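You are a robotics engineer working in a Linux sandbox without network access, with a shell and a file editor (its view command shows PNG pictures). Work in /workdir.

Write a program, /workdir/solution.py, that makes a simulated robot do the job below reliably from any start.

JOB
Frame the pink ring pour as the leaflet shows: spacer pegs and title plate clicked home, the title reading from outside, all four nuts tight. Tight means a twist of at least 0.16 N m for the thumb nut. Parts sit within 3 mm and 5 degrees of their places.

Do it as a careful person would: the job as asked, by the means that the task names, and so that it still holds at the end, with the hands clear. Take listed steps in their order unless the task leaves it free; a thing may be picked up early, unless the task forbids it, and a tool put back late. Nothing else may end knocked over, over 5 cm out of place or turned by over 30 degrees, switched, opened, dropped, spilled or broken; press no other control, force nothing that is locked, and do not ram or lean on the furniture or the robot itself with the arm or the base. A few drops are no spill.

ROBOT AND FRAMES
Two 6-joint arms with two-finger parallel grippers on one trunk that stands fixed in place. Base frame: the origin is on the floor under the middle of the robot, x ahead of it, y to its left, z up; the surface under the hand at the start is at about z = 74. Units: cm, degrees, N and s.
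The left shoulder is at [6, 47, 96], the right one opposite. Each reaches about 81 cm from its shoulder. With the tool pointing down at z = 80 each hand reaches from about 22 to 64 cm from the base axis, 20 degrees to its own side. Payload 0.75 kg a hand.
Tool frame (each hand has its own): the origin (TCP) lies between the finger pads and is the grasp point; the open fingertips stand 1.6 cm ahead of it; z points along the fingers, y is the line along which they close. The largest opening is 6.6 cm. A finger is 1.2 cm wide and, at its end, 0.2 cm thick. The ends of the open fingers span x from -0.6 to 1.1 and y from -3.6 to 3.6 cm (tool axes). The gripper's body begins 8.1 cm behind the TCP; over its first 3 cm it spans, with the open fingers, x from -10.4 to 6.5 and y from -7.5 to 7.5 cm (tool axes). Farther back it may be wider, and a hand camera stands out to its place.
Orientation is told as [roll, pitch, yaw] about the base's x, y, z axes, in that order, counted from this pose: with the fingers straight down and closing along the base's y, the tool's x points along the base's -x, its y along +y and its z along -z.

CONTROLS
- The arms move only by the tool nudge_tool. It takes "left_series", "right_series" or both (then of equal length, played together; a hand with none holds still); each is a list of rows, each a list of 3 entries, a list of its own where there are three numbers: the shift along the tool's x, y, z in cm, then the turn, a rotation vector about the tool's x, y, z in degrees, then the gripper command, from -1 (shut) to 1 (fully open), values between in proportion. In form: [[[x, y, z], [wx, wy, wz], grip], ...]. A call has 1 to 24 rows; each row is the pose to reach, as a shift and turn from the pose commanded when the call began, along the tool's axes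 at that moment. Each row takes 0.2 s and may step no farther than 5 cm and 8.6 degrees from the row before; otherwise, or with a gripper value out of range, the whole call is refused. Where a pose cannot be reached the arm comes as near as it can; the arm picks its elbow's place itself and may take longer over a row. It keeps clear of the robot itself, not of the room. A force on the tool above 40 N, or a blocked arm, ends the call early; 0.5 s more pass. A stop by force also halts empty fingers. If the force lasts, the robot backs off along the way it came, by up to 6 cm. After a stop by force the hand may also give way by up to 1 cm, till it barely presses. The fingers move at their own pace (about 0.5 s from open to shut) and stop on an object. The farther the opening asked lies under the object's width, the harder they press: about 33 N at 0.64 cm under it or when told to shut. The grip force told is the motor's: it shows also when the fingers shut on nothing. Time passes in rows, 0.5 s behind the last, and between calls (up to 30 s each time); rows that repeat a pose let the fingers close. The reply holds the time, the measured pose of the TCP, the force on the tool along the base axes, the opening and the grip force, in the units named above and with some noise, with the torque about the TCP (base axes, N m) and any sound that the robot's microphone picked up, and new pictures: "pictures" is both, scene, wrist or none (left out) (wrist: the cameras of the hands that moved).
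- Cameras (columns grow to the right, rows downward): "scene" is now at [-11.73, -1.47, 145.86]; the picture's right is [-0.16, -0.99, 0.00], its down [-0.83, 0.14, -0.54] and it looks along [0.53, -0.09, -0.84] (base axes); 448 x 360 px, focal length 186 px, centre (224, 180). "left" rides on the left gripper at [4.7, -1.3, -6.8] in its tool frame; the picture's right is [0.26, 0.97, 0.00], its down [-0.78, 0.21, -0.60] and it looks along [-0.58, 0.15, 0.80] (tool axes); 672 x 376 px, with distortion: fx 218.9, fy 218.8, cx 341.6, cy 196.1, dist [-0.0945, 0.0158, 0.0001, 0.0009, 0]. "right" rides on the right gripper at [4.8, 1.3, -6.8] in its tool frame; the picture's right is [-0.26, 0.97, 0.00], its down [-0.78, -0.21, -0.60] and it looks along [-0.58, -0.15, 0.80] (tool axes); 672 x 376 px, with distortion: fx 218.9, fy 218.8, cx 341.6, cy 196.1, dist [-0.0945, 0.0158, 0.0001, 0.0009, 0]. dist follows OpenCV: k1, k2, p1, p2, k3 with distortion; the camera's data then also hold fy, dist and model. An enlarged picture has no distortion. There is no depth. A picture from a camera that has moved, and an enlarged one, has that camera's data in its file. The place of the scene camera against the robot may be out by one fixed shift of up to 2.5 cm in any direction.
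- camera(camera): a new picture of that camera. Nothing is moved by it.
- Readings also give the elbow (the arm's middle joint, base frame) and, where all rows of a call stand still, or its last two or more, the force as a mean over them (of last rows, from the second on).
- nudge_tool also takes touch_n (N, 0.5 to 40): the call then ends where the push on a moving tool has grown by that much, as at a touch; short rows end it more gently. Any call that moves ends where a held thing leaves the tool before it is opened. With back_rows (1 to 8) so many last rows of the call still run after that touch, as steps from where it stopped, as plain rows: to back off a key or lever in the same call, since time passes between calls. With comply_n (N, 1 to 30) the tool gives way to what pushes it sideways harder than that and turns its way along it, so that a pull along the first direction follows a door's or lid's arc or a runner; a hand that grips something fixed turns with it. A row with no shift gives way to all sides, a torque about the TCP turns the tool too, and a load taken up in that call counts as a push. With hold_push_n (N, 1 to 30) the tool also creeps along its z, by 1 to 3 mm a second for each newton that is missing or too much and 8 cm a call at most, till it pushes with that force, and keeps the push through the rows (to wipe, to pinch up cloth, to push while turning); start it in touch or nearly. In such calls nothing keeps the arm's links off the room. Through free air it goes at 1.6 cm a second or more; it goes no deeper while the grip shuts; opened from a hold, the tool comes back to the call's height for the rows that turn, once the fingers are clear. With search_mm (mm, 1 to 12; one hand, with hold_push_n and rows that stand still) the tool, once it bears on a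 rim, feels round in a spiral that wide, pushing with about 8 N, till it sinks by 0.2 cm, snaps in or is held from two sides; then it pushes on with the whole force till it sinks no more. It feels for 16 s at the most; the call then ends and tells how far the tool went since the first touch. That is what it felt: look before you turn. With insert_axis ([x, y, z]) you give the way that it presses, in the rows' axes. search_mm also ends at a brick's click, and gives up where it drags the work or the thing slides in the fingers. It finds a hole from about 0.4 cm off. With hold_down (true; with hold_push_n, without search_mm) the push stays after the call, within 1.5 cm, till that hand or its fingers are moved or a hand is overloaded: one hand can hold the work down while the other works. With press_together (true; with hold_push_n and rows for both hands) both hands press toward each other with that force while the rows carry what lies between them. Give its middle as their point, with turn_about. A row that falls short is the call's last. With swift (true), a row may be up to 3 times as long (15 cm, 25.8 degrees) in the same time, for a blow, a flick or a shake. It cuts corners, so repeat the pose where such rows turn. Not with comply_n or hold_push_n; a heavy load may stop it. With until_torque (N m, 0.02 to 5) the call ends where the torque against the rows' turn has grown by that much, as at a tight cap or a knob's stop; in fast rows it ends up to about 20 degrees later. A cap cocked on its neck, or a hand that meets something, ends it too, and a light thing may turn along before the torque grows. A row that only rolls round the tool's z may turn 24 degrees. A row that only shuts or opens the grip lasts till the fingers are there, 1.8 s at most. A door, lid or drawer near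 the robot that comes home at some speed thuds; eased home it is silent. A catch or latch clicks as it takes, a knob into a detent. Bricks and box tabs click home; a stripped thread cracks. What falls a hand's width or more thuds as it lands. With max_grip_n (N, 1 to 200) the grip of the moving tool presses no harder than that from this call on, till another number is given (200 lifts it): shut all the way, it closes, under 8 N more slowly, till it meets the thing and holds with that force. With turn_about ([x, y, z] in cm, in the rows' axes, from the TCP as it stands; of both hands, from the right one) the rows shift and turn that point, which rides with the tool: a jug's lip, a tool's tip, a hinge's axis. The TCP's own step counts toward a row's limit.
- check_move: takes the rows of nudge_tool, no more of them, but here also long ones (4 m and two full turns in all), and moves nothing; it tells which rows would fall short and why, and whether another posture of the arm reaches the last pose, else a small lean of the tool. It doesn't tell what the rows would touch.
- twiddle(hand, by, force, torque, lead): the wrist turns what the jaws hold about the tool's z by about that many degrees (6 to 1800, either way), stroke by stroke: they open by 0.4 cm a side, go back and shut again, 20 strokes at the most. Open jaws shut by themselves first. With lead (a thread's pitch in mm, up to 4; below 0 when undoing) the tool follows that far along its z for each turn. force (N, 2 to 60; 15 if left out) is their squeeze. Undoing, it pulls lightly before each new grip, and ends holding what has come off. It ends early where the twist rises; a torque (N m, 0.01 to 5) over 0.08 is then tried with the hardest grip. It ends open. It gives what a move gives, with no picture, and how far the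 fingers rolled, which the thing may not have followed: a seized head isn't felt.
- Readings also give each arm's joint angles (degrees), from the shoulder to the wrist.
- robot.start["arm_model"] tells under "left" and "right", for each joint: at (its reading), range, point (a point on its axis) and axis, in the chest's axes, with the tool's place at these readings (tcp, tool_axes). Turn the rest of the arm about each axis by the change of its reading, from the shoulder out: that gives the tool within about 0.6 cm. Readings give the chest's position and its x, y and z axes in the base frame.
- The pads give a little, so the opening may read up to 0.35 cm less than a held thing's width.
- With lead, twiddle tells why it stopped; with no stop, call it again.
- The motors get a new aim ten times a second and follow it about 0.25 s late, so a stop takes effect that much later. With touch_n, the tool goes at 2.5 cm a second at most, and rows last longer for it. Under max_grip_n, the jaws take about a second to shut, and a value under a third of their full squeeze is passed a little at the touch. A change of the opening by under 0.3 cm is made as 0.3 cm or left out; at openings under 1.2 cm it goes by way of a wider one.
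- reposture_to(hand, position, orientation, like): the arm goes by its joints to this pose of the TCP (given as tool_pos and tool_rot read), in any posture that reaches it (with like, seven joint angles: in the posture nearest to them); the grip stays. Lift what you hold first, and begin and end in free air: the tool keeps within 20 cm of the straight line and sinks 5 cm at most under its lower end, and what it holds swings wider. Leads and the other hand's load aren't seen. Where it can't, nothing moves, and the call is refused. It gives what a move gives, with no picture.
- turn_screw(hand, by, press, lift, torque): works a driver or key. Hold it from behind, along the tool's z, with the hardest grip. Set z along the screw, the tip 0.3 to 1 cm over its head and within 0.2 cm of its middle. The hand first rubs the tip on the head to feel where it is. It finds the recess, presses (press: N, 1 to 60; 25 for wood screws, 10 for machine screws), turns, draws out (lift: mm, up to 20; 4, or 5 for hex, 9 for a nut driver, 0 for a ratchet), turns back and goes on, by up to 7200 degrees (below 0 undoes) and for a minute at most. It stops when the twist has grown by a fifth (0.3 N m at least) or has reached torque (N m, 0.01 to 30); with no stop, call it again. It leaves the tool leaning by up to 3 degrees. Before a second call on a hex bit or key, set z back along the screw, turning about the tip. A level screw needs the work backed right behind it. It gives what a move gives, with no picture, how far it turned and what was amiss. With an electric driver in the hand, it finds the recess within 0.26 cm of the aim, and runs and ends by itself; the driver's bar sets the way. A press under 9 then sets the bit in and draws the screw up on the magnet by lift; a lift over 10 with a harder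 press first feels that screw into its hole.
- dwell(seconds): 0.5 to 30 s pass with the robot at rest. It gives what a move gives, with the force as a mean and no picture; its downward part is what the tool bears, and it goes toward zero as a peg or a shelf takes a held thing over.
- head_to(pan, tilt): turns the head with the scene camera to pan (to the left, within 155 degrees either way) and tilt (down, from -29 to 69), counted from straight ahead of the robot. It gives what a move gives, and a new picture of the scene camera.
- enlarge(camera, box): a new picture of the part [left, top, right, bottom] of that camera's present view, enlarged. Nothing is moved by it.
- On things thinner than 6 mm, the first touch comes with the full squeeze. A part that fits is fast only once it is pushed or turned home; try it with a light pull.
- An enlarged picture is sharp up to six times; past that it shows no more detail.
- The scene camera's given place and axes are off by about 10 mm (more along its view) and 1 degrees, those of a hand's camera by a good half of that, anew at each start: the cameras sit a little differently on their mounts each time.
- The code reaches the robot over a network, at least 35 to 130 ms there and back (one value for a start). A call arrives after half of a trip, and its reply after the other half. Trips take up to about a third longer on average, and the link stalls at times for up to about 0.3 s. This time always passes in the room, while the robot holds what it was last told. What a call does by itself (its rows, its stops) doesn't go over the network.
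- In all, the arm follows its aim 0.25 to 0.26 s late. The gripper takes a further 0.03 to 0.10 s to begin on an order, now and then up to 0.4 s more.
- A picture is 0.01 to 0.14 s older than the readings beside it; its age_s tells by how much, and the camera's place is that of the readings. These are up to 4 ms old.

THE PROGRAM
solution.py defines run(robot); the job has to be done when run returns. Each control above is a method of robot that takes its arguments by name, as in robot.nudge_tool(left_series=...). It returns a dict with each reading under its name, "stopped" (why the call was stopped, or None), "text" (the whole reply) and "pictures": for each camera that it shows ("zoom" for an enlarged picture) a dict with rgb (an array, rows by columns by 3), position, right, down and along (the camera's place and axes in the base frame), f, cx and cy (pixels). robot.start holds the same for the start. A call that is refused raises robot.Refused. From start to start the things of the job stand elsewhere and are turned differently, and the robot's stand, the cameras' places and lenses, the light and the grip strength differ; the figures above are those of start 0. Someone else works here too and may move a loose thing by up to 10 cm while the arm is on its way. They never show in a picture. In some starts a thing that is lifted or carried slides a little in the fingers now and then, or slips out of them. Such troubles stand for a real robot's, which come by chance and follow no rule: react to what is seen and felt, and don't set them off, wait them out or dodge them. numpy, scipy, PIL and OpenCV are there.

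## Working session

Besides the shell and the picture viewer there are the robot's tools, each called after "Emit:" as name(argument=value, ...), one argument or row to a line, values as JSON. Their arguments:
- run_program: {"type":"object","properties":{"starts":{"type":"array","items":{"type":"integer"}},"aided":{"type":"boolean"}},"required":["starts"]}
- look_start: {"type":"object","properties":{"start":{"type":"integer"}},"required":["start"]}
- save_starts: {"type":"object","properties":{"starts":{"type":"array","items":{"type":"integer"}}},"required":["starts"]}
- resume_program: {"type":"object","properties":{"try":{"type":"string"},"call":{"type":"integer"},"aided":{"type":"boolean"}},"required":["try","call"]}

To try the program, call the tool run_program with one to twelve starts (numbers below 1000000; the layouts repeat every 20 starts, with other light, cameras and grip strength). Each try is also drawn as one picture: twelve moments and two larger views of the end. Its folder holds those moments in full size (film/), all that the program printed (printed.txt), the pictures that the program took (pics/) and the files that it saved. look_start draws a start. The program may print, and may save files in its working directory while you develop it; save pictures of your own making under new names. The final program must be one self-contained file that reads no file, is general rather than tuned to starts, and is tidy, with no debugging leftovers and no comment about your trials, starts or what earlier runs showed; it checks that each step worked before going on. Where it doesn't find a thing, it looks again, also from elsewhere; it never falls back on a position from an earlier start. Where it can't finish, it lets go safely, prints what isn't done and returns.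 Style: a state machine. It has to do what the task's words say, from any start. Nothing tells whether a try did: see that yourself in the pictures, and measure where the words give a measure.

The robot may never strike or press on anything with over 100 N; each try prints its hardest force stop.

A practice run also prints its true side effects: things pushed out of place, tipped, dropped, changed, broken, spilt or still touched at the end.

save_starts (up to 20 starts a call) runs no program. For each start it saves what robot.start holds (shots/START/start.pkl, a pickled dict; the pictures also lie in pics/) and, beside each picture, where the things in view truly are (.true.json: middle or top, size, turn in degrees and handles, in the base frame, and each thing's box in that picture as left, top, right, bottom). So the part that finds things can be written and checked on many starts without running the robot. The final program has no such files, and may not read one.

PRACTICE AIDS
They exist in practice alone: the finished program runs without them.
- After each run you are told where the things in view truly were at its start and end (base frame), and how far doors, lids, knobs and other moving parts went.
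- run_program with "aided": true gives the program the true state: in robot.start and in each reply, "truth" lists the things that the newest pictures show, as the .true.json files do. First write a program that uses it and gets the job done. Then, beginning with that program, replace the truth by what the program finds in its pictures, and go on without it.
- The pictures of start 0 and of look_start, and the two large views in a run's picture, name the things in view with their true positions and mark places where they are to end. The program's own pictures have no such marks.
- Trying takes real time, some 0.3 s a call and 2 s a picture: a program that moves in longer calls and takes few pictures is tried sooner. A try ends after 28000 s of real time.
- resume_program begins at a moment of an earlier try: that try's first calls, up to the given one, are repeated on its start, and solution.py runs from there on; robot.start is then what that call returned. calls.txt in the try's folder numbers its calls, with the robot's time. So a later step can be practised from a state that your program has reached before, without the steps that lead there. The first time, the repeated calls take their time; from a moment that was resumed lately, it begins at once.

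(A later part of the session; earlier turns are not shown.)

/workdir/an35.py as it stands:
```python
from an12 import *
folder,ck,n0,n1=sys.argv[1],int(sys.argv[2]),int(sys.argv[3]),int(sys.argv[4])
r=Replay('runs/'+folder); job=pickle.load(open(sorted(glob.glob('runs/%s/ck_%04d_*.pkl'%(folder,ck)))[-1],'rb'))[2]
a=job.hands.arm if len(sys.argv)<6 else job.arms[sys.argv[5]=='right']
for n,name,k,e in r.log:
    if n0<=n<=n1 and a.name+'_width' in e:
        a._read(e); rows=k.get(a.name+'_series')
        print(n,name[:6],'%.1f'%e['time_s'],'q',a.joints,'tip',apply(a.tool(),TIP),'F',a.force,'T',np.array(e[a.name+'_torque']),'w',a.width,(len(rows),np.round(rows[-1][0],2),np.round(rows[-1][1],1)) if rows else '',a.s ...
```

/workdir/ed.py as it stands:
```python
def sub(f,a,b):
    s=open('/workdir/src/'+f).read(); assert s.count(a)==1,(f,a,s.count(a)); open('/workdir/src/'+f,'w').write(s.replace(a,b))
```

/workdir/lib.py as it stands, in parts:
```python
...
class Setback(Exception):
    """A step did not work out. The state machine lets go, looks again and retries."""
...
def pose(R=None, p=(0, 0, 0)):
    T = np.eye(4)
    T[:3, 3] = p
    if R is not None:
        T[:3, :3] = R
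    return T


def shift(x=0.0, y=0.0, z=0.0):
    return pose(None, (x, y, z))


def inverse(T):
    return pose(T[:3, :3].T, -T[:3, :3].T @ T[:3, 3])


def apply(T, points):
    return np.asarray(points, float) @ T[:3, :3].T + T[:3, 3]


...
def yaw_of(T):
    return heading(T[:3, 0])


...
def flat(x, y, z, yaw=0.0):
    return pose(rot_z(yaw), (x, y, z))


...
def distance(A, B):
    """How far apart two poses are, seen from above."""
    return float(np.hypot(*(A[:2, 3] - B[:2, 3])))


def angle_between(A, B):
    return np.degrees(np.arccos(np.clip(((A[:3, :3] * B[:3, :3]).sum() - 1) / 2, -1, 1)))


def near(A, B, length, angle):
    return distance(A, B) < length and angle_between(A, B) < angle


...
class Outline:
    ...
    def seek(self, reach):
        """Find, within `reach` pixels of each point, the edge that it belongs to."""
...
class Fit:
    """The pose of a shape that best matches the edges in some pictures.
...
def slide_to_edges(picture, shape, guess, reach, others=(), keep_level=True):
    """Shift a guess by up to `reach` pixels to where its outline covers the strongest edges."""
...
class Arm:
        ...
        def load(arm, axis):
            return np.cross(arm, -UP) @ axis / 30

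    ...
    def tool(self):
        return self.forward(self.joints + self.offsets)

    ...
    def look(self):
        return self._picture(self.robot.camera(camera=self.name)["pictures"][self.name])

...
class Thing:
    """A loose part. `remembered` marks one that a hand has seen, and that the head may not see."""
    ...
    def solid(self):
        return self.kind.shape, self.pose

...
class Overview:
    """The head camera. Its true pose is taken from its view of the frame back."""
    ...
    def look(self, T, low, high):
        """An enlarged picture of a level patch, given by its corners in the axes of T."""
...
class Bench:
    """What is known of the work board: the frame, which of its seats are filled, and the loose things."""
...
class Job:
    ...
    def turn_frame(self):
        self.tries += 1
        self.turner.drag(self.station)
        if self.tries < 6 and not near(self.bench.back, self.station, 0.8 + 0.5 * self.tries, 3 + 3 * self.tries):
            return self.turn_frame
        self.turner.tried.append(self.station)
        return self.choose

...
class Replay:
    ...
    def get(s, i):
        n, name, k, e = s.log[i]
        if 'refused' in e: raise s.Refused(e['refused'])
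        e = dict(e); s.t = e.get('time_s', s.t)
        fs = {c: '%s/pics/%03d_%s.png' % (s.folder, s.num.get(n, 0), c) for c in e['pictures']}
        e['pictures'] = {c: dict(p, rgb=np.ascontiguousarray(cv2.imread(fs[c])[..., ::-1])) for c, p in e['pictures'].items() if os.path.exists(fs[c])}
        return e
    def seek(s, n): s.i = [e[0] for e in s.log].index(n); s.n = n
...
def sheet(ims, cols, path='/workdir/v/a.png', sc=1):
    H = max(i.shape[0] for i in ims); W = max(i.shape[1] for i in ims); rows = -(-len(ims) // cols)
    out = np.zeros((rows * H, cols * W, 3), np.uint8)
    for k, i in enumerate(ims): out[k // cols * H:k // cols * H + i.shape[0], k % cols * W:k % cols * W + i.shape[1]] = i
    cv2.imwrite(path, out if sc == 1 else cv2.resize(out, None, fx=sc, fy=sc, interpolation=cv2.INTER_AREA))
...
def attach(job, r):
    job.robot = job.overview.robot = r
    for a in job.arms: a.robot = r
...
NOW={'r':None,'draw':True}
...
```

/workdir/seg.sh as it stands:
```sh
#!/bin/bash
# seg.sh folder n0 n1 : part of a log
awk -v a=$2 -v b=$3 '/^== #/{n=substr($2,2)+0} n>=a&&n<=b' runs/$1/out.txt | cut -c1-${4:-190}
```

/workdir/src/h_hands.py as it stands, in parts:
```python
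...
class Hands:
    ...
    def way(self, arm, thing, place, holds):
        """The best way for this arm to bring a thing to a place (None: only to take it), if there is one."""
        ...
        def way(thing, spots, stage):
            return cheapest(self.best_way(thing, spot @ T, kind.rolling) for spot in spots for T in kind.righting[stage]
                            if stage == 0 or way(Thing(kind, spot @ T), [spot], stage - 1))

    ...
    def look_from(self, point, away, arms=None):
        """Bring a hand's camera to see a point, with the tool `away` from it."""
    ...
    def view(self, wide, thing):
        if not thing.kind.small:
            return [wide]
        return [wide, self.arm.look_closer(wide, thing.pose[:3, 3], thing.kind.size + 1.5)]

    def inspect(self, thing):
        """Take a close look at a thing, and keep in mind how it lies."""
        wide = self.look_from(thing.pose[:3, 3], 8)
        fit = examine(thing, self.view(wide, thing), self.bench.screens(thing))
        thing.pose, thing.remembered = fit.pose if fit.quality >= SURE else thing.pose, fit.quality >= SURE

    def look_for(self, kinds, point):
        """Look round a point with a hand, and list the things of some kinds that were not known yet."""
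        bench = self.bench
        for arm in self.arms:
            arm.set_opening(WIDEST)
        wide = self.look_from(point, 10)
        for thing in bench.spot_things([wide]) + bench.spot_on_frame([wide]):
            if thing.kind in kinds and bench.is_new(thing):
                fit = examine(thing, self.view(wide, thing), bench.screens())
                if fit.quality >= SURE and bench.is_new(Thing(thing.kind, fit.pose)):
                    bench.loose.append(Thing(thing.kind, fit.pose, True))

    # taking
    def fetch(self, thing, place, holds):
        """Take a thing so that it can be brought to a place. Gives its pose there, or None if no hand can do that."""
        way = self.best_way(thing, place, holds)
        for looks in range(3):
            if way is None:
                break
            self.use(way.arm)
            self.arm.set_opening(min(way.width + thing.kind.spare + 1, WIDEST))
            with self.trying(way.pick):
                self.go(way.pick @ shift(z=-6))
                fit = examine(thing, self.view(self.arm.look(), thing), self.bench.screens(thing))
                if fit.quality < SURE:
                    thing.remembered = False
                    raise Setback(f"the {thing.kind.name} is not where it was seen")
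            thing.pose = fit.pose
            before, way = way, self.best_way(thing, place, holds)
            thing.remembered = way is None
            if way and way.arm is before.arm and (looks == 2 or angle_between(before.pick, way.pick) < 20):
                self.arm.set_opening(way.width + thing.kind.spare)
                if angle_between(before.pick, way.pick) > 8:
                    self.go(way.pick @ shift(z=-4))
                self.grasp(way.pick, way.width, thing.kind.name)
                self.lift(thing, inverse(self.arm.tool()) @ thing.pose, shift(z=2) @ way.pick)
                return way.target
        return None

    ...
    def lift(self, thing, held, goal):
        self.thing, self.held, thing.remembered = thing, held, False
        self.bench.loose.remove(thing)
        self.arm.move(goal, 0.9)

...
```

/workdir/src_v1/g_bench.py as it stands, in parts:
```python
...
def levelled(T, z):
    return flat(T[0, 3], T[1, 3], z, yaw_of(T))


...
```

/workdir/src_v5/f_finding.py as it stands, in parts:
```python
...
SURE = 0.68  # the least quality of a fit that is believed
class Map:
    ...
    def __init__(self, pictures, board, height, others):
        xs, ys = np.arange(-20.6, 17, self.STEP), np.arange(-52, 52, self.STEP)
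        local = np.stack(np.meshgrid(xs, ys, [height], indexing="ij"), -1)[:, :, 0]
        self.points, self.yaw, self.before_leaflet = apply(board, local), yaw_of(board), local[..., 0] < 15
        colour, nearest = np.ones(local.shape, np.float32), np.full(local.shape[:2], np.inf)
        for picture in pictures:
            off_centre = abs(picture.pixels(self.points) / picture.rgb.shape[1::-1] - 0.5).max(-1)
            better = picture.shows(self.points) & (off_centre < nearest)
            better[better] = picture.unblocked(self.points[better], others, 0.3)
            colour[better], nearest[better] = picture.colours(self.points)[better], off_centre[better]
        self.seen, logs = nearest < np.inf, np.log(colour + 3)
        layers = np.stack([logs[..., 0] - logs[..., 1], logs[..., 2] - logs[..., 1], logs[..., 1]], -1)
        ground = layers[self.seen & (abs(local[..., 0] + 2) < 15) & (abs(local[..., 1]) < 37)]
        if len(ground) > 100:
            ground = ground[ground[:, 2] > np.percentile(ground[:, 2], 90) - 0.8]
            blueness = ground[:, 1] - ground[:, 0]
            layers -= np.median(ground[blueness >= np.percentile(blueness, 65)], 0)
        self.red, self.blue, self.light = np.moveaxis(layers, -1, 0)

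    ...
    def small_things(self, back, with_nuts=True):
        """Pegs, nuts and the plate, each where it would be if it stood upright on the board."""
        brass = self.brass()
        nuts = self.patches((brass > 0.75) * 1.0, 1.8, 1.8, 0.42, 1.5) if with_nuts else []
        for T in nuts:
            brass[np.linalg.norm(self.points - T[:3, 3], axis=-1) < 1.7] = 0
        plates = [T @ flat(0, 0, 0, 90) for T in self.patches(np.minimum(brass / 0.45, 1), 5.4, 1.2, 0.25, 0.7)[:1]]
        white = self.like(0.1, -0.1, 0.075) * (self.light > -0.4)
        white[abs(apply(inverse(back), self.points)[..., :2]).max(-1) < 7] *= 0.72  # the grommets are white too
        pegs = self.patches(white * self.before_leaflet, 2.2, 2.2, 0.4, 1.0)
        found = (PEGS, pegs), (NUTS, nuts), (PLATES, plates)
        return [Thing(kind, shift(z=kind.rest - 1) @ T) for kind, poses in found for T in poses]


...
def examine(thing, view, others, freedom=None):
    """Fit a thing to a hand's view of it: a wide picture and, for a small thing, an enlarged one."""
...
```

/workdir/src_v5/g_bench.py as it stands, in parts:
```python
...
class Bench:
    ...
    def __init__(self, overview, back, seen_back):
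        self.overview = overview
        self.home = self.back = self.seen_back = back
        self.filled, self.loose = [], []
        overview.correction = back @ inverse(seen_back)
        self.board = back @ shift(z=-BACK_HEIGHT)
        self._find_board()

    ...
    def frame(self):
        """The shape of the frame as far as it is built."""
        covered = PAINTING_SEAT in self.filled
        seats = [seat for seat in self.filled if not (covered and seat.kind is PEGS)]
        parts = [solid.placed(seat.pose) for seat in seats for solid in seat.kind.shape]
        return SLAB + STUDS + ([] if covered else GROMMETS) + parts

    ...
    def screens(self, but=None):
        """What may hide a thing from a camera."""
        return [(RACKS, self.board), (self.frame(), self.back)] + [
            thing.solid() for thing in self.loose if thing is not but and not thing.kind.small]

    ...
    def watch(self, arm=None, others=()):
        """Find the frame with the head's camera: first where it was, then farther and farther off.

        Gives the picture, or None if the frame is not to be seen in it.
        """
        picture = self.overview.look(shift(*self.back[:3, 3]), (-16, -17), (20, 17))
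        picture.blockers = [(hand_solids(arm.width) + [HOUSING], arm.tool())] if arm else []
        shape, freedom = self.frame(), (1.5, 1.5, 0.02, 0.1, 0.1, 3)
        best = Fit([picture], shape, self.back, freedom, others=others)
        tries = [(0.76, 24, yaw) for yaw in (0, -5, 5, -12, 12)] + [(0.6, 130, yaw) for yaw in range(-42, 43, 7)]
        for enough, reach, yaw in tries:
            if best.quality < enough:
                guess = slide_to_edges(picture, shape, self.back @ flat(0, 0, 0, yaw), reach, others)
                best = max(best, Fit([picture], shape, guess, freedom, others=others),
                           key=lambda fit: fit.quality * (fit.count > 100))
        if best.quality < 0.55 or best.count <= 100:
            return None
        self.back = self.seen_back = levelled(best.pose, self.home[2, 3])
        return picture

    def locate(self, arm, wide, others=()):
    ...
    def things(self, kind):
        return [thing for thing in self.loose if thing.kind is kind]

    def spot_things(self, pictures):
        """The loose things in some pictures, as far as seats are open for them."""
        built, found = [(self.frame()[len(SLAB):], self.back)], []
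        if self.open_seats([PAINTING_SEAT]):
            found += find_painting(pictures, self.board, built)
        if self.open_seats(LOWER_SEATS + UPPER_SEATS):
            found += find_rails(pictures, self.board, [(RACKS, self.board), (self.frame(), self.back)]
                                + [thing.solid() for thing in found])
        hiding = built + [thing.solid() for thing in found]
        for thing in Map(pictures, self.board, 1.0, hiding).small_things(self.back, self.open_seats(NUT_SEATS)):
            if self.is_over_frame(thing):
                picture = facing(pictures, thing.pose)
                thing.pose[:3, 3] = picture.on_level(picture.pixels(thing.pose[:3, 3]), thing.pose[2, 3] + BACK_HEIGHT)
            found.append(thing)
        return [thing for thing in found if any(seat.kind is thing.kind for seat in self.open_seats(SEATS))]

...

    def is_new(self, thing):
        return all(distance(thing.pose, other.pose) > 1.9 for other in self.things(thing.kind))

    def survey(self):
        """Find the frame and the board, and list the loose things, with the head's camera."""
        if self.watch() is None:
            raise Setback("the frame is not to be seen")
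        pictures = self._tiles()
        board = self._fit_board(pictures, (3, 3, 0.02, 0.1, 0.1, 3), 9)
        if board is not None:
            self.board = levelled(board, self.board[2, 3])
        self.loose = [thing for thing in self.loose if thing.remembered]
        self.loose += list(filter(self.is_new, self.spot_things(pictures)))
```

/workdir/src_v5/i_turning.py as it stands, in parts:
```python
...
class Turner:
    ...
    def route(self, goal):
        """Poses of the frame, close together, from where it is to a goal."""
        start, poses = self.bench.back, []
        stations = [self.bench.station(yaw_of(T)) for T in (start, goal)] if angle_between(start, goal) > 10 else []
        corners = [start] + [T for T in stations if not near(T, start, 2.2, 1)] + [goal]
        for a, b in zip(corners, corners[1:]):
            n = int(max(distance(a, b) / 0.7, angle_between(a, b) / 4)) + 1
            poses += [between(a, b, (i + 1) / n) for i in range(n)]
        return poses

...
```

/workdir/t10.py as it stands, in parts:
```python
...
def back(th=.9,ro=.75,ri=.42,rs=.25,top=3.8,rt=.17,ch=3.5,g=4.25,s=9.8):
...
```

```bash
cd /workdir && ./seg.sh 053_start98 1173 1199 | cut -c1-170; python3 an35.py 053_start98 1173 1173 1193 left 2>&1 | tail -19 | cut -c1-200;  python3 - <<'E'
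from lib import *
r=Replay('runs/053_start98')
print([(e[0],e[1][:3],e[2].get('camera')) for e in r.log if (1160<=e[0]<=1217) and e[1] in('camera','enlarge')])
E
```

```text
== #1173 1860s insert
  watch #1178 True [ 54.23  11.31  75.68 -41.21   0.  ] 0.1s
  locate #1178 [ 54.18  11.34  75.74 -40.99   0.23] d [-0.05 -0.01  0.06  0.01 -0.23  0.22]
  held #1178 True [  0.09  -0.28   1.82  -0.64 160.38  -3.6 ] w 5.70
    bring #1179 h 1.35 -> 1.35 F [-8.2  6.5  0. ]
  lineup 0.87 #1181 tip [46.96 18.11 80.11] miss [ 0.04  0.   -0.18] rot [ 0.46 -0.14  0.25] F [-8.3  5.9  0.1] w 5.70
    bring #1182 h 0.75 -> 0.61 F [ 1.5 -1.4  2.3]
    rub #1183 r 0.22 tip [46.95 18.23 79.33] F [-2.5  2.7  0.3]
== #1192 1892s verify
  watch #1194 True [ 54.22  11.33  75.68 -41.2    0.  ] 0.1s
  locate #1194 [ 54.18  11.31  75.79 -41.01   0.24] d [-0.02 -0.04  0.11 -0.03 -0.24  0.19]
  examine title plate #1195 q 0.89 [ 47.05  18.07  79.36 -40.44  39.4 ] (was [ 46.78  17.75  79.05 -41.01   0.24]) 0.2s
  measured #1195 title plate [ 0.    0.42  0.31  0.59 39.64] fast False
== #1195 1892s verify
  watch #1198 True [ 54.24  11.32  75.68 -41.22   0.  ] 0.1s
  locate #1198 [ 54.2   11.35  75.72 -40.98   0.26] d [-0.05  0.    0.04 -0.07 -0.25  0.24]
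  examine title plate #1199 q 0.92 [ 46.52  18.43  78.11 -10.27  84.87] (was [ 46.8   17.79  78.98 -40.98   0.26]) 1.8s
  measured #1199 title plate [-0.63  0.3  -0.87 28.96 84.62] fast False
== #1199 1896s choose
== #1199 1896s stand_up
stand_up: no hand reaches the fallen title plate
== #1199 1896s recover
1173 nudge_ 1860.0 q [  57.24   26.45  125.26 -120.93   19.3   147.85] tip [35.12 11.32 77.29] F [ 1.5 -3.6 -4.8] T [ 0.01 -0.04  0.06] w 5.7 (3, array([-1.73, -0.19, -2.09]), array([ 0.4, -0.3, -0. ]
1174 nudge_ 1865.4 q [35.13 39.24 76.59  1.84 64.71 -5.16] tip [46.96 17.59 80.73] F [ 0.4 -1.2  1.2] T [0.09 0.04 0.1 ] w 5.7 (24, array([-8.34,  9.93,  2.73]), array([ 1.8, 42.7, 12.5])) 
1175 nudge_ 1866.2 q [35.12 39.22 76.67  1.84 64.65 -5.17] tip [46.95 17.61 80.71] F [ 0.4 -0.7  1.8] T [ 0.   -0.01 -0.01] w 5.7 (1, array([0., 0., 0.]), array([ 0.,  0., -0.])) 
1179 nudge_ 1868.6 q [34.59 56.04 47.12  2.39 96.74 -5.1 ] tip [46.85 18.   80.59] F [-8.2  6.5  0. ] T [-0.07 -0.04 -0.08] w 5.7 (6, array([-0.49,  0.37, -0.08]), array([ 2.7, 18.7, -0.5])) 
1180 nudge_ 1869.8 q [34.52 56.73 46.85  2.19 96.76 -4.42] tip [46.87 18.15 80.09] F [-8.4  6.7  1.5] T [-0.13 -0.02 -0.04] w 5.7 (3, array([-0.05,  0.17,  0.45]), array([-0.4,  0.2, -0.7])) 
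1181 nudge_ 1870.9 q [34.5  57.02 46.24  2.19 97.09 -4.43] tip [46.96 18.11 80.11] F [-8.3  5.9  0.1] T [ 0.01 -0.11  0.04] w 5.7 (3, array([-0.05, -0.01, -0.  ]), array([ 0. , -0.1,  0.6])) 
1182 nudge_ 1872.3 q [34.47 56.96 46.75  2.21 96.14 -4.51] tip [47.06 18.06 79.85] F [ 1.5 -1.4  2.3] T [0.1  0.03 0.07] w 5.7 (4, array([-0.01,  0.02,  0.45]), array([ 0. ,  0.3, -0. ])) 
1183 nudge_ 1877.7 q [34.43 57.38 47.06  2.12 95.93 -4.92] tip [46.95 18.23 79.33] F [-2.5  2.7  0.3] T [-0.06  0.1  -0.05] w 5.7 (24, array([-0.13,  0.03,  0.38]), array([ 0.,  0., -0.])) 
1184 nudge_ 1879.1 q [34.35 57.51 47.08  2.24 95.59 -4.91] tip [47.02 18.21 79.17] F [ 1.6 -0.6  5.8] T [ 0.    0.1  -0.05] w 5.7 (4, array([-0.07,  0.04,  0.78]), array([ 0. ,  0.6, -0. ])) 
1185 nudge_ 1880.5 q [34.31 57.36 47.57  2.25 95.06 -4.97] tip [47.03 18.23 79.05] F [ 6.8 -4.6 13.9] T [ 0.13  0.16 -0.06] w 5.7 (4, array([-0.06,  0.04,  0.79]), array([ 0. ,  0.6, -0. ])) 
1186 nudge_ 1881.8 q [34.31 57.51 47.33  2.24 95.24 -4.96] tip [47.04 18.23 79.03] F [ 3.3 -1.2 17.6] T [0.19 0.19 0.02] w 5.7 (4, array([-0.05,  0.03,  0.63]), array([ 0. ,  0.5, -0. ])) 
1187 nudge_ 1883.2 q [34.31 57.85 46.94  2.24 95.3  -4.96] tip [47.1  18.19 78.89] F [-3.1  1.4 20.2] T [ 0.04  0.05 -0.01] w 5.7 (4, array([-0.05,  0.03,  0.63]), array([ 0. ,  0.5, -0. ])) 
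1188 nudge_ 1884.6 q [34.34 57.88 47.02  2.25 95.08 -4.94] tip [47.1  18.15 78.8 ] F [-2.1 -0.4 22.7] T [0.22 0.06 0.01] w 5.7 (4, array([-0.04,  0.03,  0.63]), array([ 0. ,  0.5, -0. ])) 
1189 nudge_ 1886.0 q [34.36 57.9  47.03  2.16 95.05 -4.93] tip [47.11 18.16 78.78] F [-5.3  3.6 26.8] T [ 0.21 -0.05 -0.02] w 5.7 (4, array([-0.04,  0.03,  0.63]), array([ 0. ,  0.5, -0. ])) 
1190 nudge_ 1888.2 q [34.38 57.82 47.22  2.2  95.73 -4.86] tip [46.84 18.32 78.87] F [ 3.6 -2.6 -0.7] T [ 0.03  0.01 -0.03] w 5.7 (8, array([ 0.44, -0.23, -4.09]), array([-0.2, -3.2,  0.2])) 
1191 nudge_ 1889.3 q [34.39 57.73 47.42  2.31 95.53 -4.85] tip [46.81 18.27 78.85] F [ 2.1 -1.   0.2] T [-0.03  0.02  0.01] w 6.6 (2, array([0., 0., 0.]), array([0., 0., 0.])) 
1192 nudge_ 1891.5 q [ 34.36  62.52  25.99   2.24 111.48  -4.78] tip [48.57 17.12 84.95] F [-9.4  5.   0.2] T [-0.06 -0.03 -0.03] w 6.6 (8, array([ 0.02, -0.14, -5.84]), array([-0.1, -0.5,  0.3])) 
[(1160, 'cam', 'left'), (1161, 'enl', 'left'), (1164, 'cam', 'left'), (1165, 'enl', 'left'), (1176, 'cam', 'left'), (1177, 'enl', 'left'), (1178, 'enl', 'scene'), (1193, 'cam', 'left'), (1194, 'enl', 'scene'), (1195, 'enl', 'left'), (1197, 'cam', 'left'), (1198, 'enl', 'scene'), (1199, 'enl', 'left'), (1202, 'enl', 'scene'), (1203, 'enl', 'scene'), (1204, 'enl', 'scene'), (1205, 'enl', 'scene'), (1206, 'enl', 'scene'), (1207, 'enl', 'scene'), (1208, 'enl', 'scene'), (1209, 'enl', 'scene'), (1211, 'cam', 'left'), (1212, 'enl', 'left'), (1215, 'cam', 'right'), (1216, 'enl', 'right')]
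```

```bash
cd /workdir && python3 - <<'E'
from lib import *
import glob
fs=[f for n in (1165,1178,1195,1199,1212,1216) for f in glob.glob('runs/053_start98/f_%04d_*.jpg'%n)]
print(fs)
ims=[cv2.imread(f) for f in fs]
ims=[cv2.resize(i,(560,314)) for i in ims]
for i,f in zip(ims,fs): cv2.putText(i,f[-16:],(4,14),0,0.5,(0,255,255),1)
sheet(ims,3,sc=1)
E
```

```text
['runs/053_start98/f_1165_ex0.jpg', 'runs/053_start98/f_1178_held0.jpg', 'runs/053_start98/f_1195_ex0.jpg', 'runs/053_start98/f_1199_ex0.jpg', 'runs/053_start98/f_1212_ex0.jpg', 'runs/053_start98/f_1216_ex0.jpg']
```

View /workdir/v/a.png

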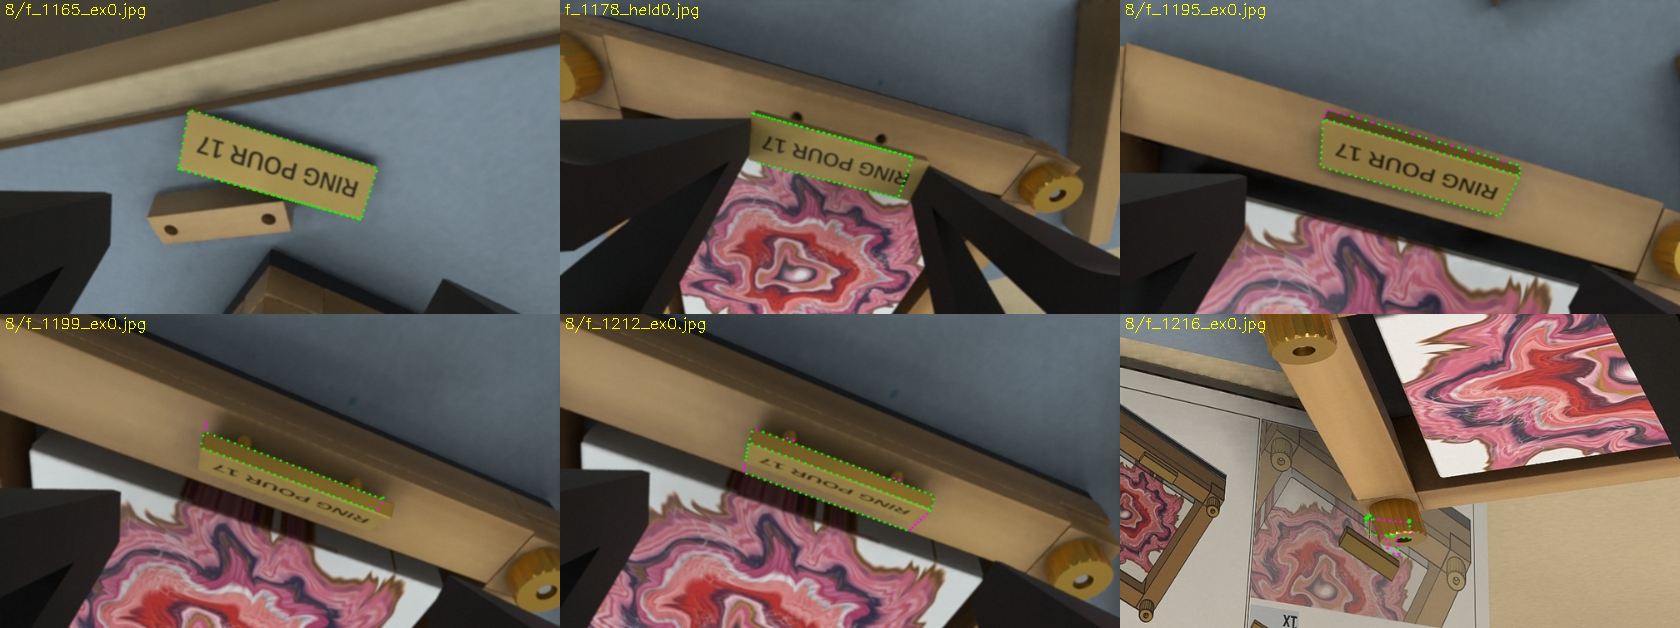

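```bash
cd /workdir && python3 - <<'E'
import re,glob,numpy as np,collections
D=collections.defaultdict(list)
for f in sorted(glob.glob('runs/05[0-3]_start*/out.txt')+glob.glob('runs/04*_start*/out.txt')):
    side=None
    for l in open(f):
        m=re.match(r'\s+grasp (left|right)',l)
        if m: side=m.group(1)
        m=re.match(r'\s+held #(\d+) True \[(.*?)\] w ([\d.]+)',l)
        if m:
            v=np.array(m.group(2).split(),float); w=float(m.group(3))
            k='plate-end' if w>5 else 'plate' if w<1.6 else 'peg' if w>2.39 else 'nut' if 1.7<w<2 and v[2]<1.5 else 'other'
            D[k,side].append((v[1],f[5:16],m.group(1)))
for k,v in sorted(D.items(),key=str):
    y=np.array([a[0] for a in v]); print(k,len(y),'median %.2f'%np.median(y),np.percentile(y,[2,10,90,98]).round(2), [a for a in v if abs(a[0]-np.median(y))>0.17][:6] if k[0]!='other' else '')
E
sed -n 1,42p src/c_arm.py; sed -n 78,102p src/c_arm.py; sed -n 172,215p src/c_arm.py; sed -n 297,333p src/c_arm.py
```

```text
('nut', 'left') 5 median 0.00 [-0.05 -0.04  0.05  0.06] []
('nut', 'right') 83 median 0.01 [-0.07 -0.04  0.04  0.05] []
('other', 'left') 16 median -0.79 [-0.99 -0.94  0.06  0.08] 
('other', 'right') 113 median -0.01 [-0.88 -0.75  0.06  0.09] 
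('other', None) 2 median -0.39 [-0.74 -0.68 -0.08 -0.03] 
('peg', 'left') 92 median -0.01 [-0.18 -0.04  0.05  0.06] [(np.float64(-0.18), '048_start78', '69'), (np.float64(-0.2), '048_start78', '89'), (np.float64(-0.2), '048_start78', '111')]
('peg', 'right') 62 median 0.02 [-0.06 -0.04  0.05  0.06] []
('plate', 'left') 7 median 0.01 [-0.01 -0.01  0.05  0.06] []
('plate', 'right') 9 median 0.01 [-0.07 -0.05  0.03  0.05] []
('plate-end', 'left') 6 median 0.01 [-0.26 -0.17  0.08  0.11] [(np.float64(-0.28), '053_start98', '1178')]
('plate-end', 'right') 1 median 0.06 [0.06 0.06 0.06 0.06] []
# ---------------------------------------------------------------------------- arms

LIMITS = np.array([[-170, 170], [-100, 67], [21, 174], [-170, 170], [-100, 122], [-170, 170]])
FRICTION = np.array([0.21, 0.72, 0.33, 0.08, 0.08, 0.18])
STIFFNESS = np.array([350.0, 370, 350, 90, 100, 90])  # N cm for each degree
UPPER_ARM, FOREARM, HAND = np.array([6.0, 0, 30]), 30.0, 20.0
WIDEST = 6.6
TIP = np.array([0.25, 0.0, 1.6])
FINGER = np.array([(x, y, z) for z, xs, ys in ((1.65, (-0.3, 0.85), (0, 0.2)), (-4.0, (-2.5, 2.5), (0.5, 2.5)),
                                                (-5.5, (-2.9, 2.9), (0.65, 2.8)), (-7.3, (-2.1, 2.1), (0.7, 2.8)))
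                   for x in xs for y in ys])
SLIDE = Box((-2.1, -7.6, -10.2), (2.1, 7.6, -7.3))
HOUSING = Box((-10.5, -3.5, -24), (7, 3.5, -6.5))
MOTOR = np.array([(-10.4, 0, -10.3), (-10.4, 0, -16.3)])  # the second point: with the hand drawn back


def hand_solids(width):
    return [Hull((FINGER + [0, width / 2, 0]) * [1, side, 1]) for side in (-1, 1)] + [SLIDE]


def hand_points(width):
    """Points on the hand's surface: its fingers, their slide, the camera and the motor."""
    points = []
    for z in (1.6, 1.1, 0.5, -0.2, -1, -1.8, -2.6, -3.3, -4):
        share = (1.65 - z) / 5.65
        for x in np.linspace(-0.3 - 2.2 * share, 0.85 + 1.65 * share, 3 + int(4 * share)):
            points += [(x, side * (width / 2 + y), z) for side in (-1, 1) for y in (0.5 * share, 0.2 + 2.3 * share)]
    for xs, ys, z in (((-2.1, 0, 2.1), np.linspace(-7.6, 7.6, 13), -7.3), ((4, 5.2, 6.5), np.linspace(-3, 3, 6), -6.5),
                      ((-10.4, -8, -6), (-2, 0, 2), -10.3)):
        points += [(x, y, z) for x in xs for y in ys]
    return np.array(points)


def holding(point, spin=0.0, tilt=0.0):
    """The tool pose that has its fingertips round a point, leaning about the line along which they close."""
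    R = rot_z(spin) @ rot_y(-tilt) @ TOOL_DOWN
    return pose(R, point - R @ TIP)


class Arm:
    """One arm, moved in true poses: its joints' zero errors, sag and friction are made up for."""

    def joints_for(self, T):
        return self.backward(T) - self.offsets

    def slack(self, T):
        """How many degrees the joint nearest its limit has left at a true pose; below 0 it is out of reach."""
        true = self.backward(T)
        q = true - self.offsets
        x, _, z = apply(T, MOTOR).min(0)
        off_body = 8 * min(T[0, 3] - 10 * T[0, 2] - 24, max(x - 21, z - 87.5))
        return min((q - LIMITS[:, 0]).min(), (LIMITS[:, 1] - q).min(), true[2] - LIMITS[2, 0], q[4] - 12, off_body)

    def strain(self, T):
        """How awkward it is for this arm to come to a pose from a little way back."""
        slack = self.slack(T)
        if slack < 4:
            return np.inf
        q = self.joints_for(T @ shift(z=-6))
        if (q < LIMITS[:, 0]).any() or (q > LIMITS[:, 1]).any():
            return np.inf
        return max(25 - slack, 0) / 10 + (self.backward(T)[5] / 120) ** 2

    def stretch(self, T):
        """A cost for working far from the shoulder."""
        return max(np.hypot(*(T[:3, 3] - HAND * T[:3, 2] - self.shoulder)[:2]) - 52, 0) / 4

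        self.trim[:], self.play[:], self.brace[:] = 0, 0, 0
        self.goal, self.aim, self.synced = self.tool(), self.forward(self.joints), False

    def _check(self):
        if self.stopped or "out of reach" in self.text:
            self.lose_aim()
            raise Setback(f"the {self.name} arm was stopped: {self.stopped or 'out of reach'}")

    def send(self, aims):
        """Play a list of commanded poses."""
        steps = []
        for aim in aims:
            last = steps[-1] if steps else self.aim
            change = twist_of(inverse(last) @ aim)
            n = int(max(np.linalg.norm(change[:3]) / 4.8, np.linalg.norm(change[3:]) / 8.3)) + 1
            steps += [between(last, aim, (i + 1) / n) for i in range(n)]
        for first in range(0, len(steps), 24):
            batch = steps[first:first + 24]
            changes = [twist_of(inverse(self.aim) @ aim) for aim in batch]
            rows = [[change[:3].tolist(), change[3:].tolist(), self.grip] for change in changes]
            self.call("nudge_tool", **{self.name + "_series": rows})
            self.aim = batch[-1]
            self._check()

    def follow(self, path, rest=0, wobbles=None):
        """Go through a list of true poses, one for each row, and stay at the last for `rest` more rows."""
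        aims, before = [], self.joints_for(self.goal)
        for i, T in enumerate(path):
            q = self.joints_for(T)
            self.play = np.clip(self.play + (q - before) / 0.15, -1, 1)
            aims.append(self._command(q + wobbles[i] if wobbles else q))
            before = q
        self.goal = path[-1]
        self.send(aims + aims[-1:] * rest)

    def line(self, goal, step=2.5, swing=6.0):
        change = twist_of(inverse(self.goal) @ goal)
        n = int(max(np.linalg.norm(change[:3]) / step, np.linalg.norm(change[3:]) / swing)) + 1
        return [between(self.goal, goal, (i + 1) / n) for i in range(n)]

    def move(self, goal, step=2.5, rest=0):
        """Go straight to a true pose."""
        self.follow(self.line(goal, step), rest)

    def travel(self, goal, height, rest=0, step=3.5):
        """Rise to `height`, swing round the shoulder to above the goal, and come down to it."""
        start = self.goal
        top = max(height, min(start[2, 3], goal[2, 3]))
        a, b = (shift(z=max(top - T[2, 3], 0)) @ T for T in (start, goal))
        qa, qb = self.backward(a), self.backward(b)
        n = int(max(np.linalg.norm(a[:3, 3] - b[:3, 3]) / step, abs(qa - qb).max() / (2.1 * step))) + 2
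        path = self.line(a, 0.8 * step)
        for share in np.linspace(0, 1, n + 1)[1:]:
            T = self.forward(qa + share * (qb - qa))
            T[2, 3] = max(T[2, 3], a[2, 3] + share * (b[2, 3] - a[2, 3]))
            path.append(T)
        n = int(np.linalg.norm(b[:3, 3] - goal[:3, 3]) / (0.7 * step)) + 1
        path += [between(b, goal, (i + 1) / n) for i in range(n)]
        self.trim[:] = 0
        self.follow(path, rest)

    def set_opening(self, width):
        """The fingers go to this opening during the next move."""
        self.grip = float(np.clip(2 * width / WIDEST - 1, -1, 1))

    def open_to(self, width):
        self.set_opening(width)
        self.send([self.aim] * 2)

    def withdraw(self, way=5.5):
        """Draw the fingers straight back, into free air."""
        self.move(self.goal @ shift(z=-way), 1.2, rest=3)
        if not self.synced:
            self.resync()

    def park(self):
        goal = pose(rot_z(10 * self.side) @ TOOL_DOWN, self.shoulder + [20, 0, 6])
        if distance(self.goal, goal) > 1:
            self.travel(goal, 88, step=4.5)
```

```bash
cd /workdir && sed -n 1,197p src/dev.py | grep -n "wrap\|^def \|^class \|^for \|^[A-Z][a-zA-Z]*\.[a-z_]* *=" | cut -c1-170; cat x1.py x3.py
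```

```text
4:class Recorder:
27:class Replay:
50:def overlay(fit, k=0, sc=1):
56:def drawn(picture, items, sc=1):
62:def sheet(ims, cols, path='/workdir/v/a.png', sc=1):
67:def P(T): return np.r_[T[:3, 3], yaw_of(T), tilt_of(T)]
68:def attach(job, r):
71:def checkpoint(job, tag=''):
75:def restore(r, folder, n):
80:def truths(name, start):
82:def this_start(): return int(os.getcwd().split('start')[-1].split('_')[0])
83:def harness(robot, main):
88:def revive(p): p.smooth = cv2.GaussianBlur(p.rgb.astype(np.float32), (0, 0), 0.7); return p
89:def shape_fit(views, fn, par, rounds=5, reaches=(10, 6, 4, 3), free=(.5, .5, .5, 5, 5, 5)):
107:def keep(name, im):
109:def say(a, tag=''):
113:def kind_named(n): return KINDS[n]
114:Kind.__reduce__=lambda k:(kind_named,(k.name,))
115:Picture.__getstate__=lambda p:{k:v for k,v in p.__dict__.items() if k!='smooth'}
116:def _set(p,d): p.__dict__.update(d); revive(p)
117:Picture.__setstate__=_set
118:def seat_numbered(i): return SEATS[i]
119:Seat.__reduce__=lambda s:(seat_numbered,(SEATS.index(s),))
120:def _setb(b,d): b.__dict__.update(d); b.filled=[SEATS[s] if isinstance(s,int) else s for s in b.filled]
121:Bench.__setstate__=_setb
123:def _seta(a,d):
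126:Arm.__setstate__=_seta
128:def _n(): return NOW['r'].n if NOW['r'] is not None else -1
129:def _keepfit(fit,tag):
133:def _wrap(owner,name,after):
140:def _ex(fit,t,thing,view,*a,**k):
142:def _wa(res,t,b,*a,**k): print('  watch #%d %s %s %.1fs'%(_n(),res is not None,P(b.back),t))
143:def _lo(res,t,b,arm,wide,*a,**k):
145:def _fd(res,t,h,target,until,rubbing): print('    feel_down #%d until %.2f -> %.2f F %s'%(_n(),until,res,h.arm.force))
146:def _ru(res,t,a,radius,sink): print('    rub #%d r %.2f tip %s F %s'%(_n(),radius,apply(a.tool(),TIP),a.force))
147:def _le(res,t,tu,poses): print('    lead #%d %s want %s w %.2f F %s'%(_n(),res,P(poses[-1]),tu.hands.arm.width,tu.hands.arm.force))
148:def _cn(res,t,f,place,height):
150:def _ch(res,t,h,view):
154:def _me(res,t,f,seat,wide): print('  measured #%d %s %s fast %s'%(_n(),seat.kind.name,None if res is None else P(res),f.fast))
155:def _sv(res,t,b):
157:def _pl(res,t,tu,seats): print('  plan %.1fs back %s seat %d stay %s'%(t,P(res[0]),SEATS.index(res[1]),res[0] is tu.bench.back))
158:def _gr(res,t,h,goal,width,name): say(h.arm,'grasp '+h.arm.name)
159:def _lu(res,t,h,target,height,*a,**k): say(h.arm,'lineup %.2f'%h.height_over(target))
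160:def _br(res,t,h,target,height,*a,**k): print('    bring #%d h %.2f -> %.2f F %s'%(_n(),height,h.height_over(target),h.arm.force))
161:def _ro(res,t,a,angle,*b,**k): print('    roll #%d %.0f j6 %.0f z %.2f w %.2f %s'%(_n(),angle,a.joints[5],a.tool()[2,3],a.width,a.stopped or ''))
162:def _bs(res,t,h,thing,place=None): print('  best_spot %.1fs %s %.2f %s'%(t,thing.kind.name,res[0],None if res[1] is None else P(res[1])))
163:def _bg(res,t,tu,route): print('  grip %.1fs %s %s n %d/%d'%(t,res[0].name,apply(res[2],TIP),res[3],len(route)))
164:def _cl(res,t,c,arm): print('  learned %s %d offsets %s back %s'%(arm.name,res,arm.offsets,P(c.back)))
165:_wrap(globals(),'examine',_ex); _wrap(Bench,'watch',_wa); _wrap(Bench,'locate',_lo); _wrap(Hands,'feel_down',_fd); _wrap(Arm,'rub',_ru); _wrap(Turner,'_lead',_le); _w
166:_wrap(Turner,'plan',_pl); _wrap(Hands,'grasp',_gr); _wrap(Hands,'line_up',_lu); _wrap(Hands,'bring',_br); _wrap(Arm,'roll_to',_ro); _wrap(Hands,'best_spot',_bs)
167:_wrap(Turner,'_best_grip',_bg); _wrap(Calibration,'learn',_cl)
169:def best_fit(fits):
171:def _ht(res,t,f):
173:_wrap(Fitter,'_has_tipped',_ht)
174:class Stop(Exception): pass
176:def _dev_step(job,state):
181:Job.step=_dev_step
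182:def go(r,stop=None):
def main(r): go(r, stop=lambda job, name: job.setbacks > 12 or r.t > 2900)
def main(r):
    NOW['from']='048'; NOW['ck']=284
    first=[1]
    f=Job.fasten
    def fasten(job):
        if first:
            first.pop(); job.tries=3; return job.verify
        return f(job)
    Job.fasten=fasten
    o=Arm.call
    def call(a,control,**k):
        res=o(a,control,**k)
        if a.name=='left' and a.tool()[2,3]<84: say(a,'')
        return res
    Arm.call=call
    go(r, stop=lambda job, name: job.setbacks > 3 or PAINTING_SEAT in job.bench.filled or r.t > 800)
```

```bash
cd /workdir && cp -r src src_v6 && cat > an48.py <<'E'
from lib import *
import io,contextlib
out=[]
orig=Bench.watch; look=Overview.look
last={}
def lk(o,*a): last['p']=look(o,*a); return last['p']
Overview.look=lk
def watch(b,arm=None,others=()):
    res=orig(b,arm,others)
    if res is not None: out.append((folder,NOW['r'].n,last['p'],list(b.filled),b.back.copy(),b.home))
    return res
Bench.watch=watch
for s in sys.argv[2:]:
    folder='053_start'+s; r=Replay('runs/'+folder)
    for f in sorted(glob.glob('runs/%s/ck_*_turn_frame.pkl'%folder))[::2]:
        n,t,job=pickle.load(open(f,'rb')); attach(job,r); r.seek(n); NOW['r']=r
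        try:
            with contextlib.redirect_stdout(io.StringIO()): job.turn_frame()
        except Exception as e: print(f,repr(e)[:80])
    print(folder,len(out),flush=True)
pickle.dump(out,open(sys.argv[1],'wb'))
E
(timeout 500 python3 an48.py wa.pkl 47 51 52 56 59 > wa.txt 2>&1 &) ; timeout 500 python3 an48.py wb.pkl 60 61 62 64 66 98; sleep 5; cat wa.txt
```

```text
053_start60 20
053_start61 69
053_start62 95
runs/053_start64/ck_0879_turn_frame.pkl Setback('the fingers do not get down round the rail')
053_start64 119
053_start66 158
053_start98 206
053_start47 20
053_start51 69
runs/053_start52/ck_0703_turn_frame.pkl Setback('the fingers missed the rail')
053_start52 109
```

```bash
cd /workdir && cat wa.txt | tail -2; python3 - <<'E'
from ed import sub
sub('g_bench.py','''        shape, freedom = self.frame(), (1.5, 1.5, 0.02, 0.1, 0.1, 3)
        best = Fit([picture], shape, self.back, freedom, others=others)
        tries = [(0.76, 24, yaw) for yaw in (0, -5, 5, -12, 12)] + [(0.6, 130, yaw) for yaw in range(-42, 43, 7)]
        for enough, reach, yaw in tries:
            if best.quality < enough:
                guess = slide_to_edges(picture, shape, self.back @ flat(0, 0, 0, yaw), reach, others)
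                best = max(best, Fit([picture], shape, guess, freedom, others=others),
                           key=lambda fit: fit.quality * (fit.count > 100))
        if best.quality < 0.55 or best.count <= 100:
            return None
        self.back = self.seen_back = levelled(best.pose, self.home[2, 3])
        return picture
''','''        shape, fits = self.frame(), []

        def attempt(guess):
            fit = Fit([picture], shape, guess, (1.5, 1.5, 0.02, 0.1, 0.1, 3), others=others)
            fit.quality *= fit.count > 100
            fits.append(fit)
            fits.sort(key=lambda fit: -fit.quality)

        def search(start, reach, yaws, enough):
            for yaw in yaws:
                if fits[0].quality < enough:
                    attempt(slide_to_edges(picture, shape, start @ flat(0, 0, 0, yaw), reach, others))

        attempt(self.back)
        search(self.back, 24, (0, -5, 5, -12, 12), 0.76)
        search(fits[0].pose, 16, (-2, 2), 0.66)
        search(self.back, 130, sorted(range(-42, 43, 6), key=abs), 0.6)
        for fit in fits[:3]:
            search(fit.pose, 16, (-2, 2, 0, -4, 4), 0.66)
        search(fits[0].pose, 16, (-1.5, 1.5, 0), 0.66)
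        if fits[0].quality < 0.55:
            return None
        self.back = self.seen_back = levelled(fits[0].pose, self.home[2, 3])
        return picture
''')
E
./mk.sh x1.py; cat > an49.py <<'E'
import importlib,sys,pickle,io,contextlib,time
L=importlib.import_module(sys.argv[1]); sys.modules['lib']=L
globals().update(vars(L))
D=pickle.load(open('wa.pkl','rb'))+pickle.load(open('wb.pkl','rb'))
rng=np.random.default_rng(1); res=[]
for folder,n,pic,filled,back,home in D[::7]:
    b=Bench.__new__(Bench); b.filled=filled; b.home=home
    class O:
        def look(s,*a): return pic
    b.overview=O(); blk=pic.blockers
    class A:
        width=0
    class Pic: pass
    # keep the hand's blockers
    pic.__class__=type('P2',(Picture,),{'blockers':property(lambda s,blk=blk:blk,lambda s,v:None)})
    b.back=shift(*rng.normal(size=2)*2)@back@flat(0,0,0,rng.uniform(-28,28))
    t=time.time()
    with contextlib.redirect_stdout(io.StringIO()): ok=b.watch() is not None
    good=ok and near(b.back,back,0.25,1); res.append((good,ok,time.time()-t))
    if not good: print(folder,n,ok,'%.2f %.1f'%(distance(b.back,back),angle_between(b.back,back)),flush=True)
res=np.array(res,float); print(sys.argv[1],len(res),res.mean(0))
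E
(timeout 560 python3 an49.py lib53 > wa.txt 2>&1 &) ; timeout 560 python3 an49.py lib; sleep 3; cat wa.txt
```

```text
053_start52 109
053_start56 138
Traceback (most recent call last):
  File "/workdir/an49.py", line 4, in <module>
    D=pickle.load(open('wa.pkl','rb'))+pickle.load(open('wb.pkl','rb'))
                  ~~~~^^^^^^^^^^^^^^^
FileNotFoundError: [Errno 2] No such file or directory: 'wa.pkl'Traceback (most recent call last):
  File "/workdir/an49.py", line 4, in <module>
    D=pickle.load(open('wa.pkl','rb'))+pickle.load(open('wb.pkl','rb'))
                  ~~~~^^^^^^^^^^^^^^^
FileNotFoundError: [Errno 2] No such file or directory: 'wa.pkl'
```

```bash
cd /workdir && sleep 20; ls -la wa.pkl wb.pkl; pgrep -af an48; ls wa.pkl || sed -i "s/pickle.load(open('wa.pkl','rb'))+//; s/D\[::7\]/D[::4]/" an49.py; (timeout 540 python3 an49.py lib53 > wa.txt 2>&1 &) ; timeout 540 python3 an49.py lib; sleep 3; cat wa.txt
```

```text
-rw-r--r-- 1 agent agent 103501876 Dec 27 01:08 wa.pkl
-rw-r--r-- 1 agent agent 100099595 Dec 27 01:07 wb.pkl
wa.pkl
053_start59 283 True 0.24 1.1
053_start60 583 True 0.50 0.0
lib 60 [0.97 1.   1.96]
053_start47 503 True 0.41 1.8
053_start51 1014 False 6.61 2.3
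053_start59 283 True 0.24 1.1
053_start59 564 True 0.17 1.6
053_start60 583 True 0.51 0.0
053_start61 292 True 0.29 1.2
053_start61 576 False 2.56 17.0
053_start61 1216 False 3.33 12.7
053_start62 478 True 0.41 0.0
```

```bash
cd /workdir && python3 - <<'E'
from ed import sub
sub('i_turning.py','not near(T, start, 2.2, 1)','not near(T, start, 0.9, 1)')
# map
sub('f_finding.py','''        self.points, self.yaw, self.before_leaflet = apply(board, local), yaw_of(board), local[..., 0] < 15
''','''        self.points, self.yaw = apply(board, local), yaw_of(board)
        self.before_leaflet, self.off_rack = local[..., 0] < 15, RACKS[0].gap(local) > 0.6
''')
sub('f_finding.py','''        """Pegs, nuts and the plate, each where it would be if it stood upright on the board."""
        brass = self.brass()
''','''        """What may be pegs, nuts and the plate, each where it would be if it stood upright on the board."""
        brass = self.brass() * self.off_rack
''')
sub('f_finding.py','5.4, 1.2, 0.25, 0.7)[:1]]','5.4, 1.2, 0.25, 0.7)[:3]]')
# bench
sub('g_bench.py','''        self.filled, self.loose = [], []
''','''        self.filled, self.loose = [], []
        self.refuted = []  # sightings that a hand's close look did not bear out
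''')
sub('g_bench.py','''        hiding = built + [thing.solid() for thing in found]
''','''        hiding = built + [(BARS, self.board)] + [thing.solid() for thing in found]
''')
sub('g_bench.py','''    def survey(self):
''','''    def is_mounted(self, thing):
        return any(seat.kind is thing.kind and distance(self.back @ seat.pose, thing.pose) < 1 for seat in self.filled)

    def strikes(self, thing):
        return sum(other.kind is thing.kind and distance(thing.pose, other.pose) < 2.2 for other in self.refuted)

    def survey(self):
''')
sub('g_bench.py','''        self.loose += list(filter(self.is_new, self.spot_things(pictures)))
''','''        for thing in sorted(self.spot_things(pictures), key=self.strikes):
            if self.is_new(thing) and self.strikes(thing) < 2:
                self.loose.append(thing)
''')
sub('g_bench.py','''    def is_new(self, thing):
        return all(distance(thing.pose, other.pose) > 1.9 for other in self.things(thing.kind))
''','''    def is_new(self, thing):
        """Whether a sighting adds to the list. There is only one plate."""
        known = self.things(thing.kind)
        return not known if thing.kind is PLATES else all(distance(thing.pose, other.pose) > 1.9 for other in known)
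''')
# hands
sub('h_hands.py','''    def inspect(self, thing):
        """Take a close look at a thing, and keep in mind how it lies."""
        wide = self.look_from(thing.pose[:3, 3], 8)
        fit = examine(thing, self.view(wide, thing), self.bench.screens(thing))
        thing.pose, thing.remembered = fit.pose if fit.quality >= SURE else thing.pose, fit.quality >= SURE
''','''    def confirm(self, thing, wide):
        """Find how a thing lies, in a hand's picture, and keep that in mind. Tells whether it is there at all."""
        fit = examine(thing, self.view(wide, thing), self.bench.screens(thing))
        thing.remembered = fit.quality >= SURE and not self.bench.is_mounted(Thing(thing.kind, fit.pose))
        if thing.remembered:
            thing.pose = fit.pose
        else:
            self.bench.refuted.append(Thing(thing.kind, thing.pose))
        return thing.remembered

    def inspect(self, thing):
        return self.confirm(thing, self.look_from(thing.pose[:3, 3], 8))
''')
sub('h_hands.py','''            if thing.kind in kinds and bench.is_new(thing):
                fit = examine(thing, self.view(wide, thing), bench.screens())
                if fit.quality >= SURE and bench.is_new(Thing(thing.kind, fit.pose)):
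                    bench.loose.append(Thing(thing.kind, fit.pose, True))
''','''            if thing.kind in kinds and bench.is_new(thing) and self.confirm(thing, wide) and bench.is_new(thing):
                bench.loose.append(thing)
''')
sub('h_hands.py','''                fit = examine(thing, self.view(self.arm.look(), thing), self.bench.screens(thing))
                if fit.quality < SURE:
                    thing.remembered = False
                    raise Setback(f"the {thing.kind.name} is not where it was seen")
            thing.pose = fit.pose
''','''                if not self.confirm(thing, self.arm.look()):
                    raise Setback(f"the {thing.kind.name} is not where it was seen")
''')
sub('h_hands.py','''                self.lift(thing, inverse(self.arm.tool()) @ thing.pose, shift(z=2) @ way.pick)
''','''                held = inverse(self.arm.tool()) @ thing.pose
                if thing.kind.small:
                    held[1, 3] = (inverse(way.pick) @ thing.pose)[1, 3]  # the fingers centre it
                self.lift(thing, held, shift(z=2) @ way.pick)
''')
E
grep -n "inspect" src/*.py
```

```text
src/h_hands.py:155:    def inspect(self, thing):
src/k_job.py:147:                self.hands.inspect(thing)
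```

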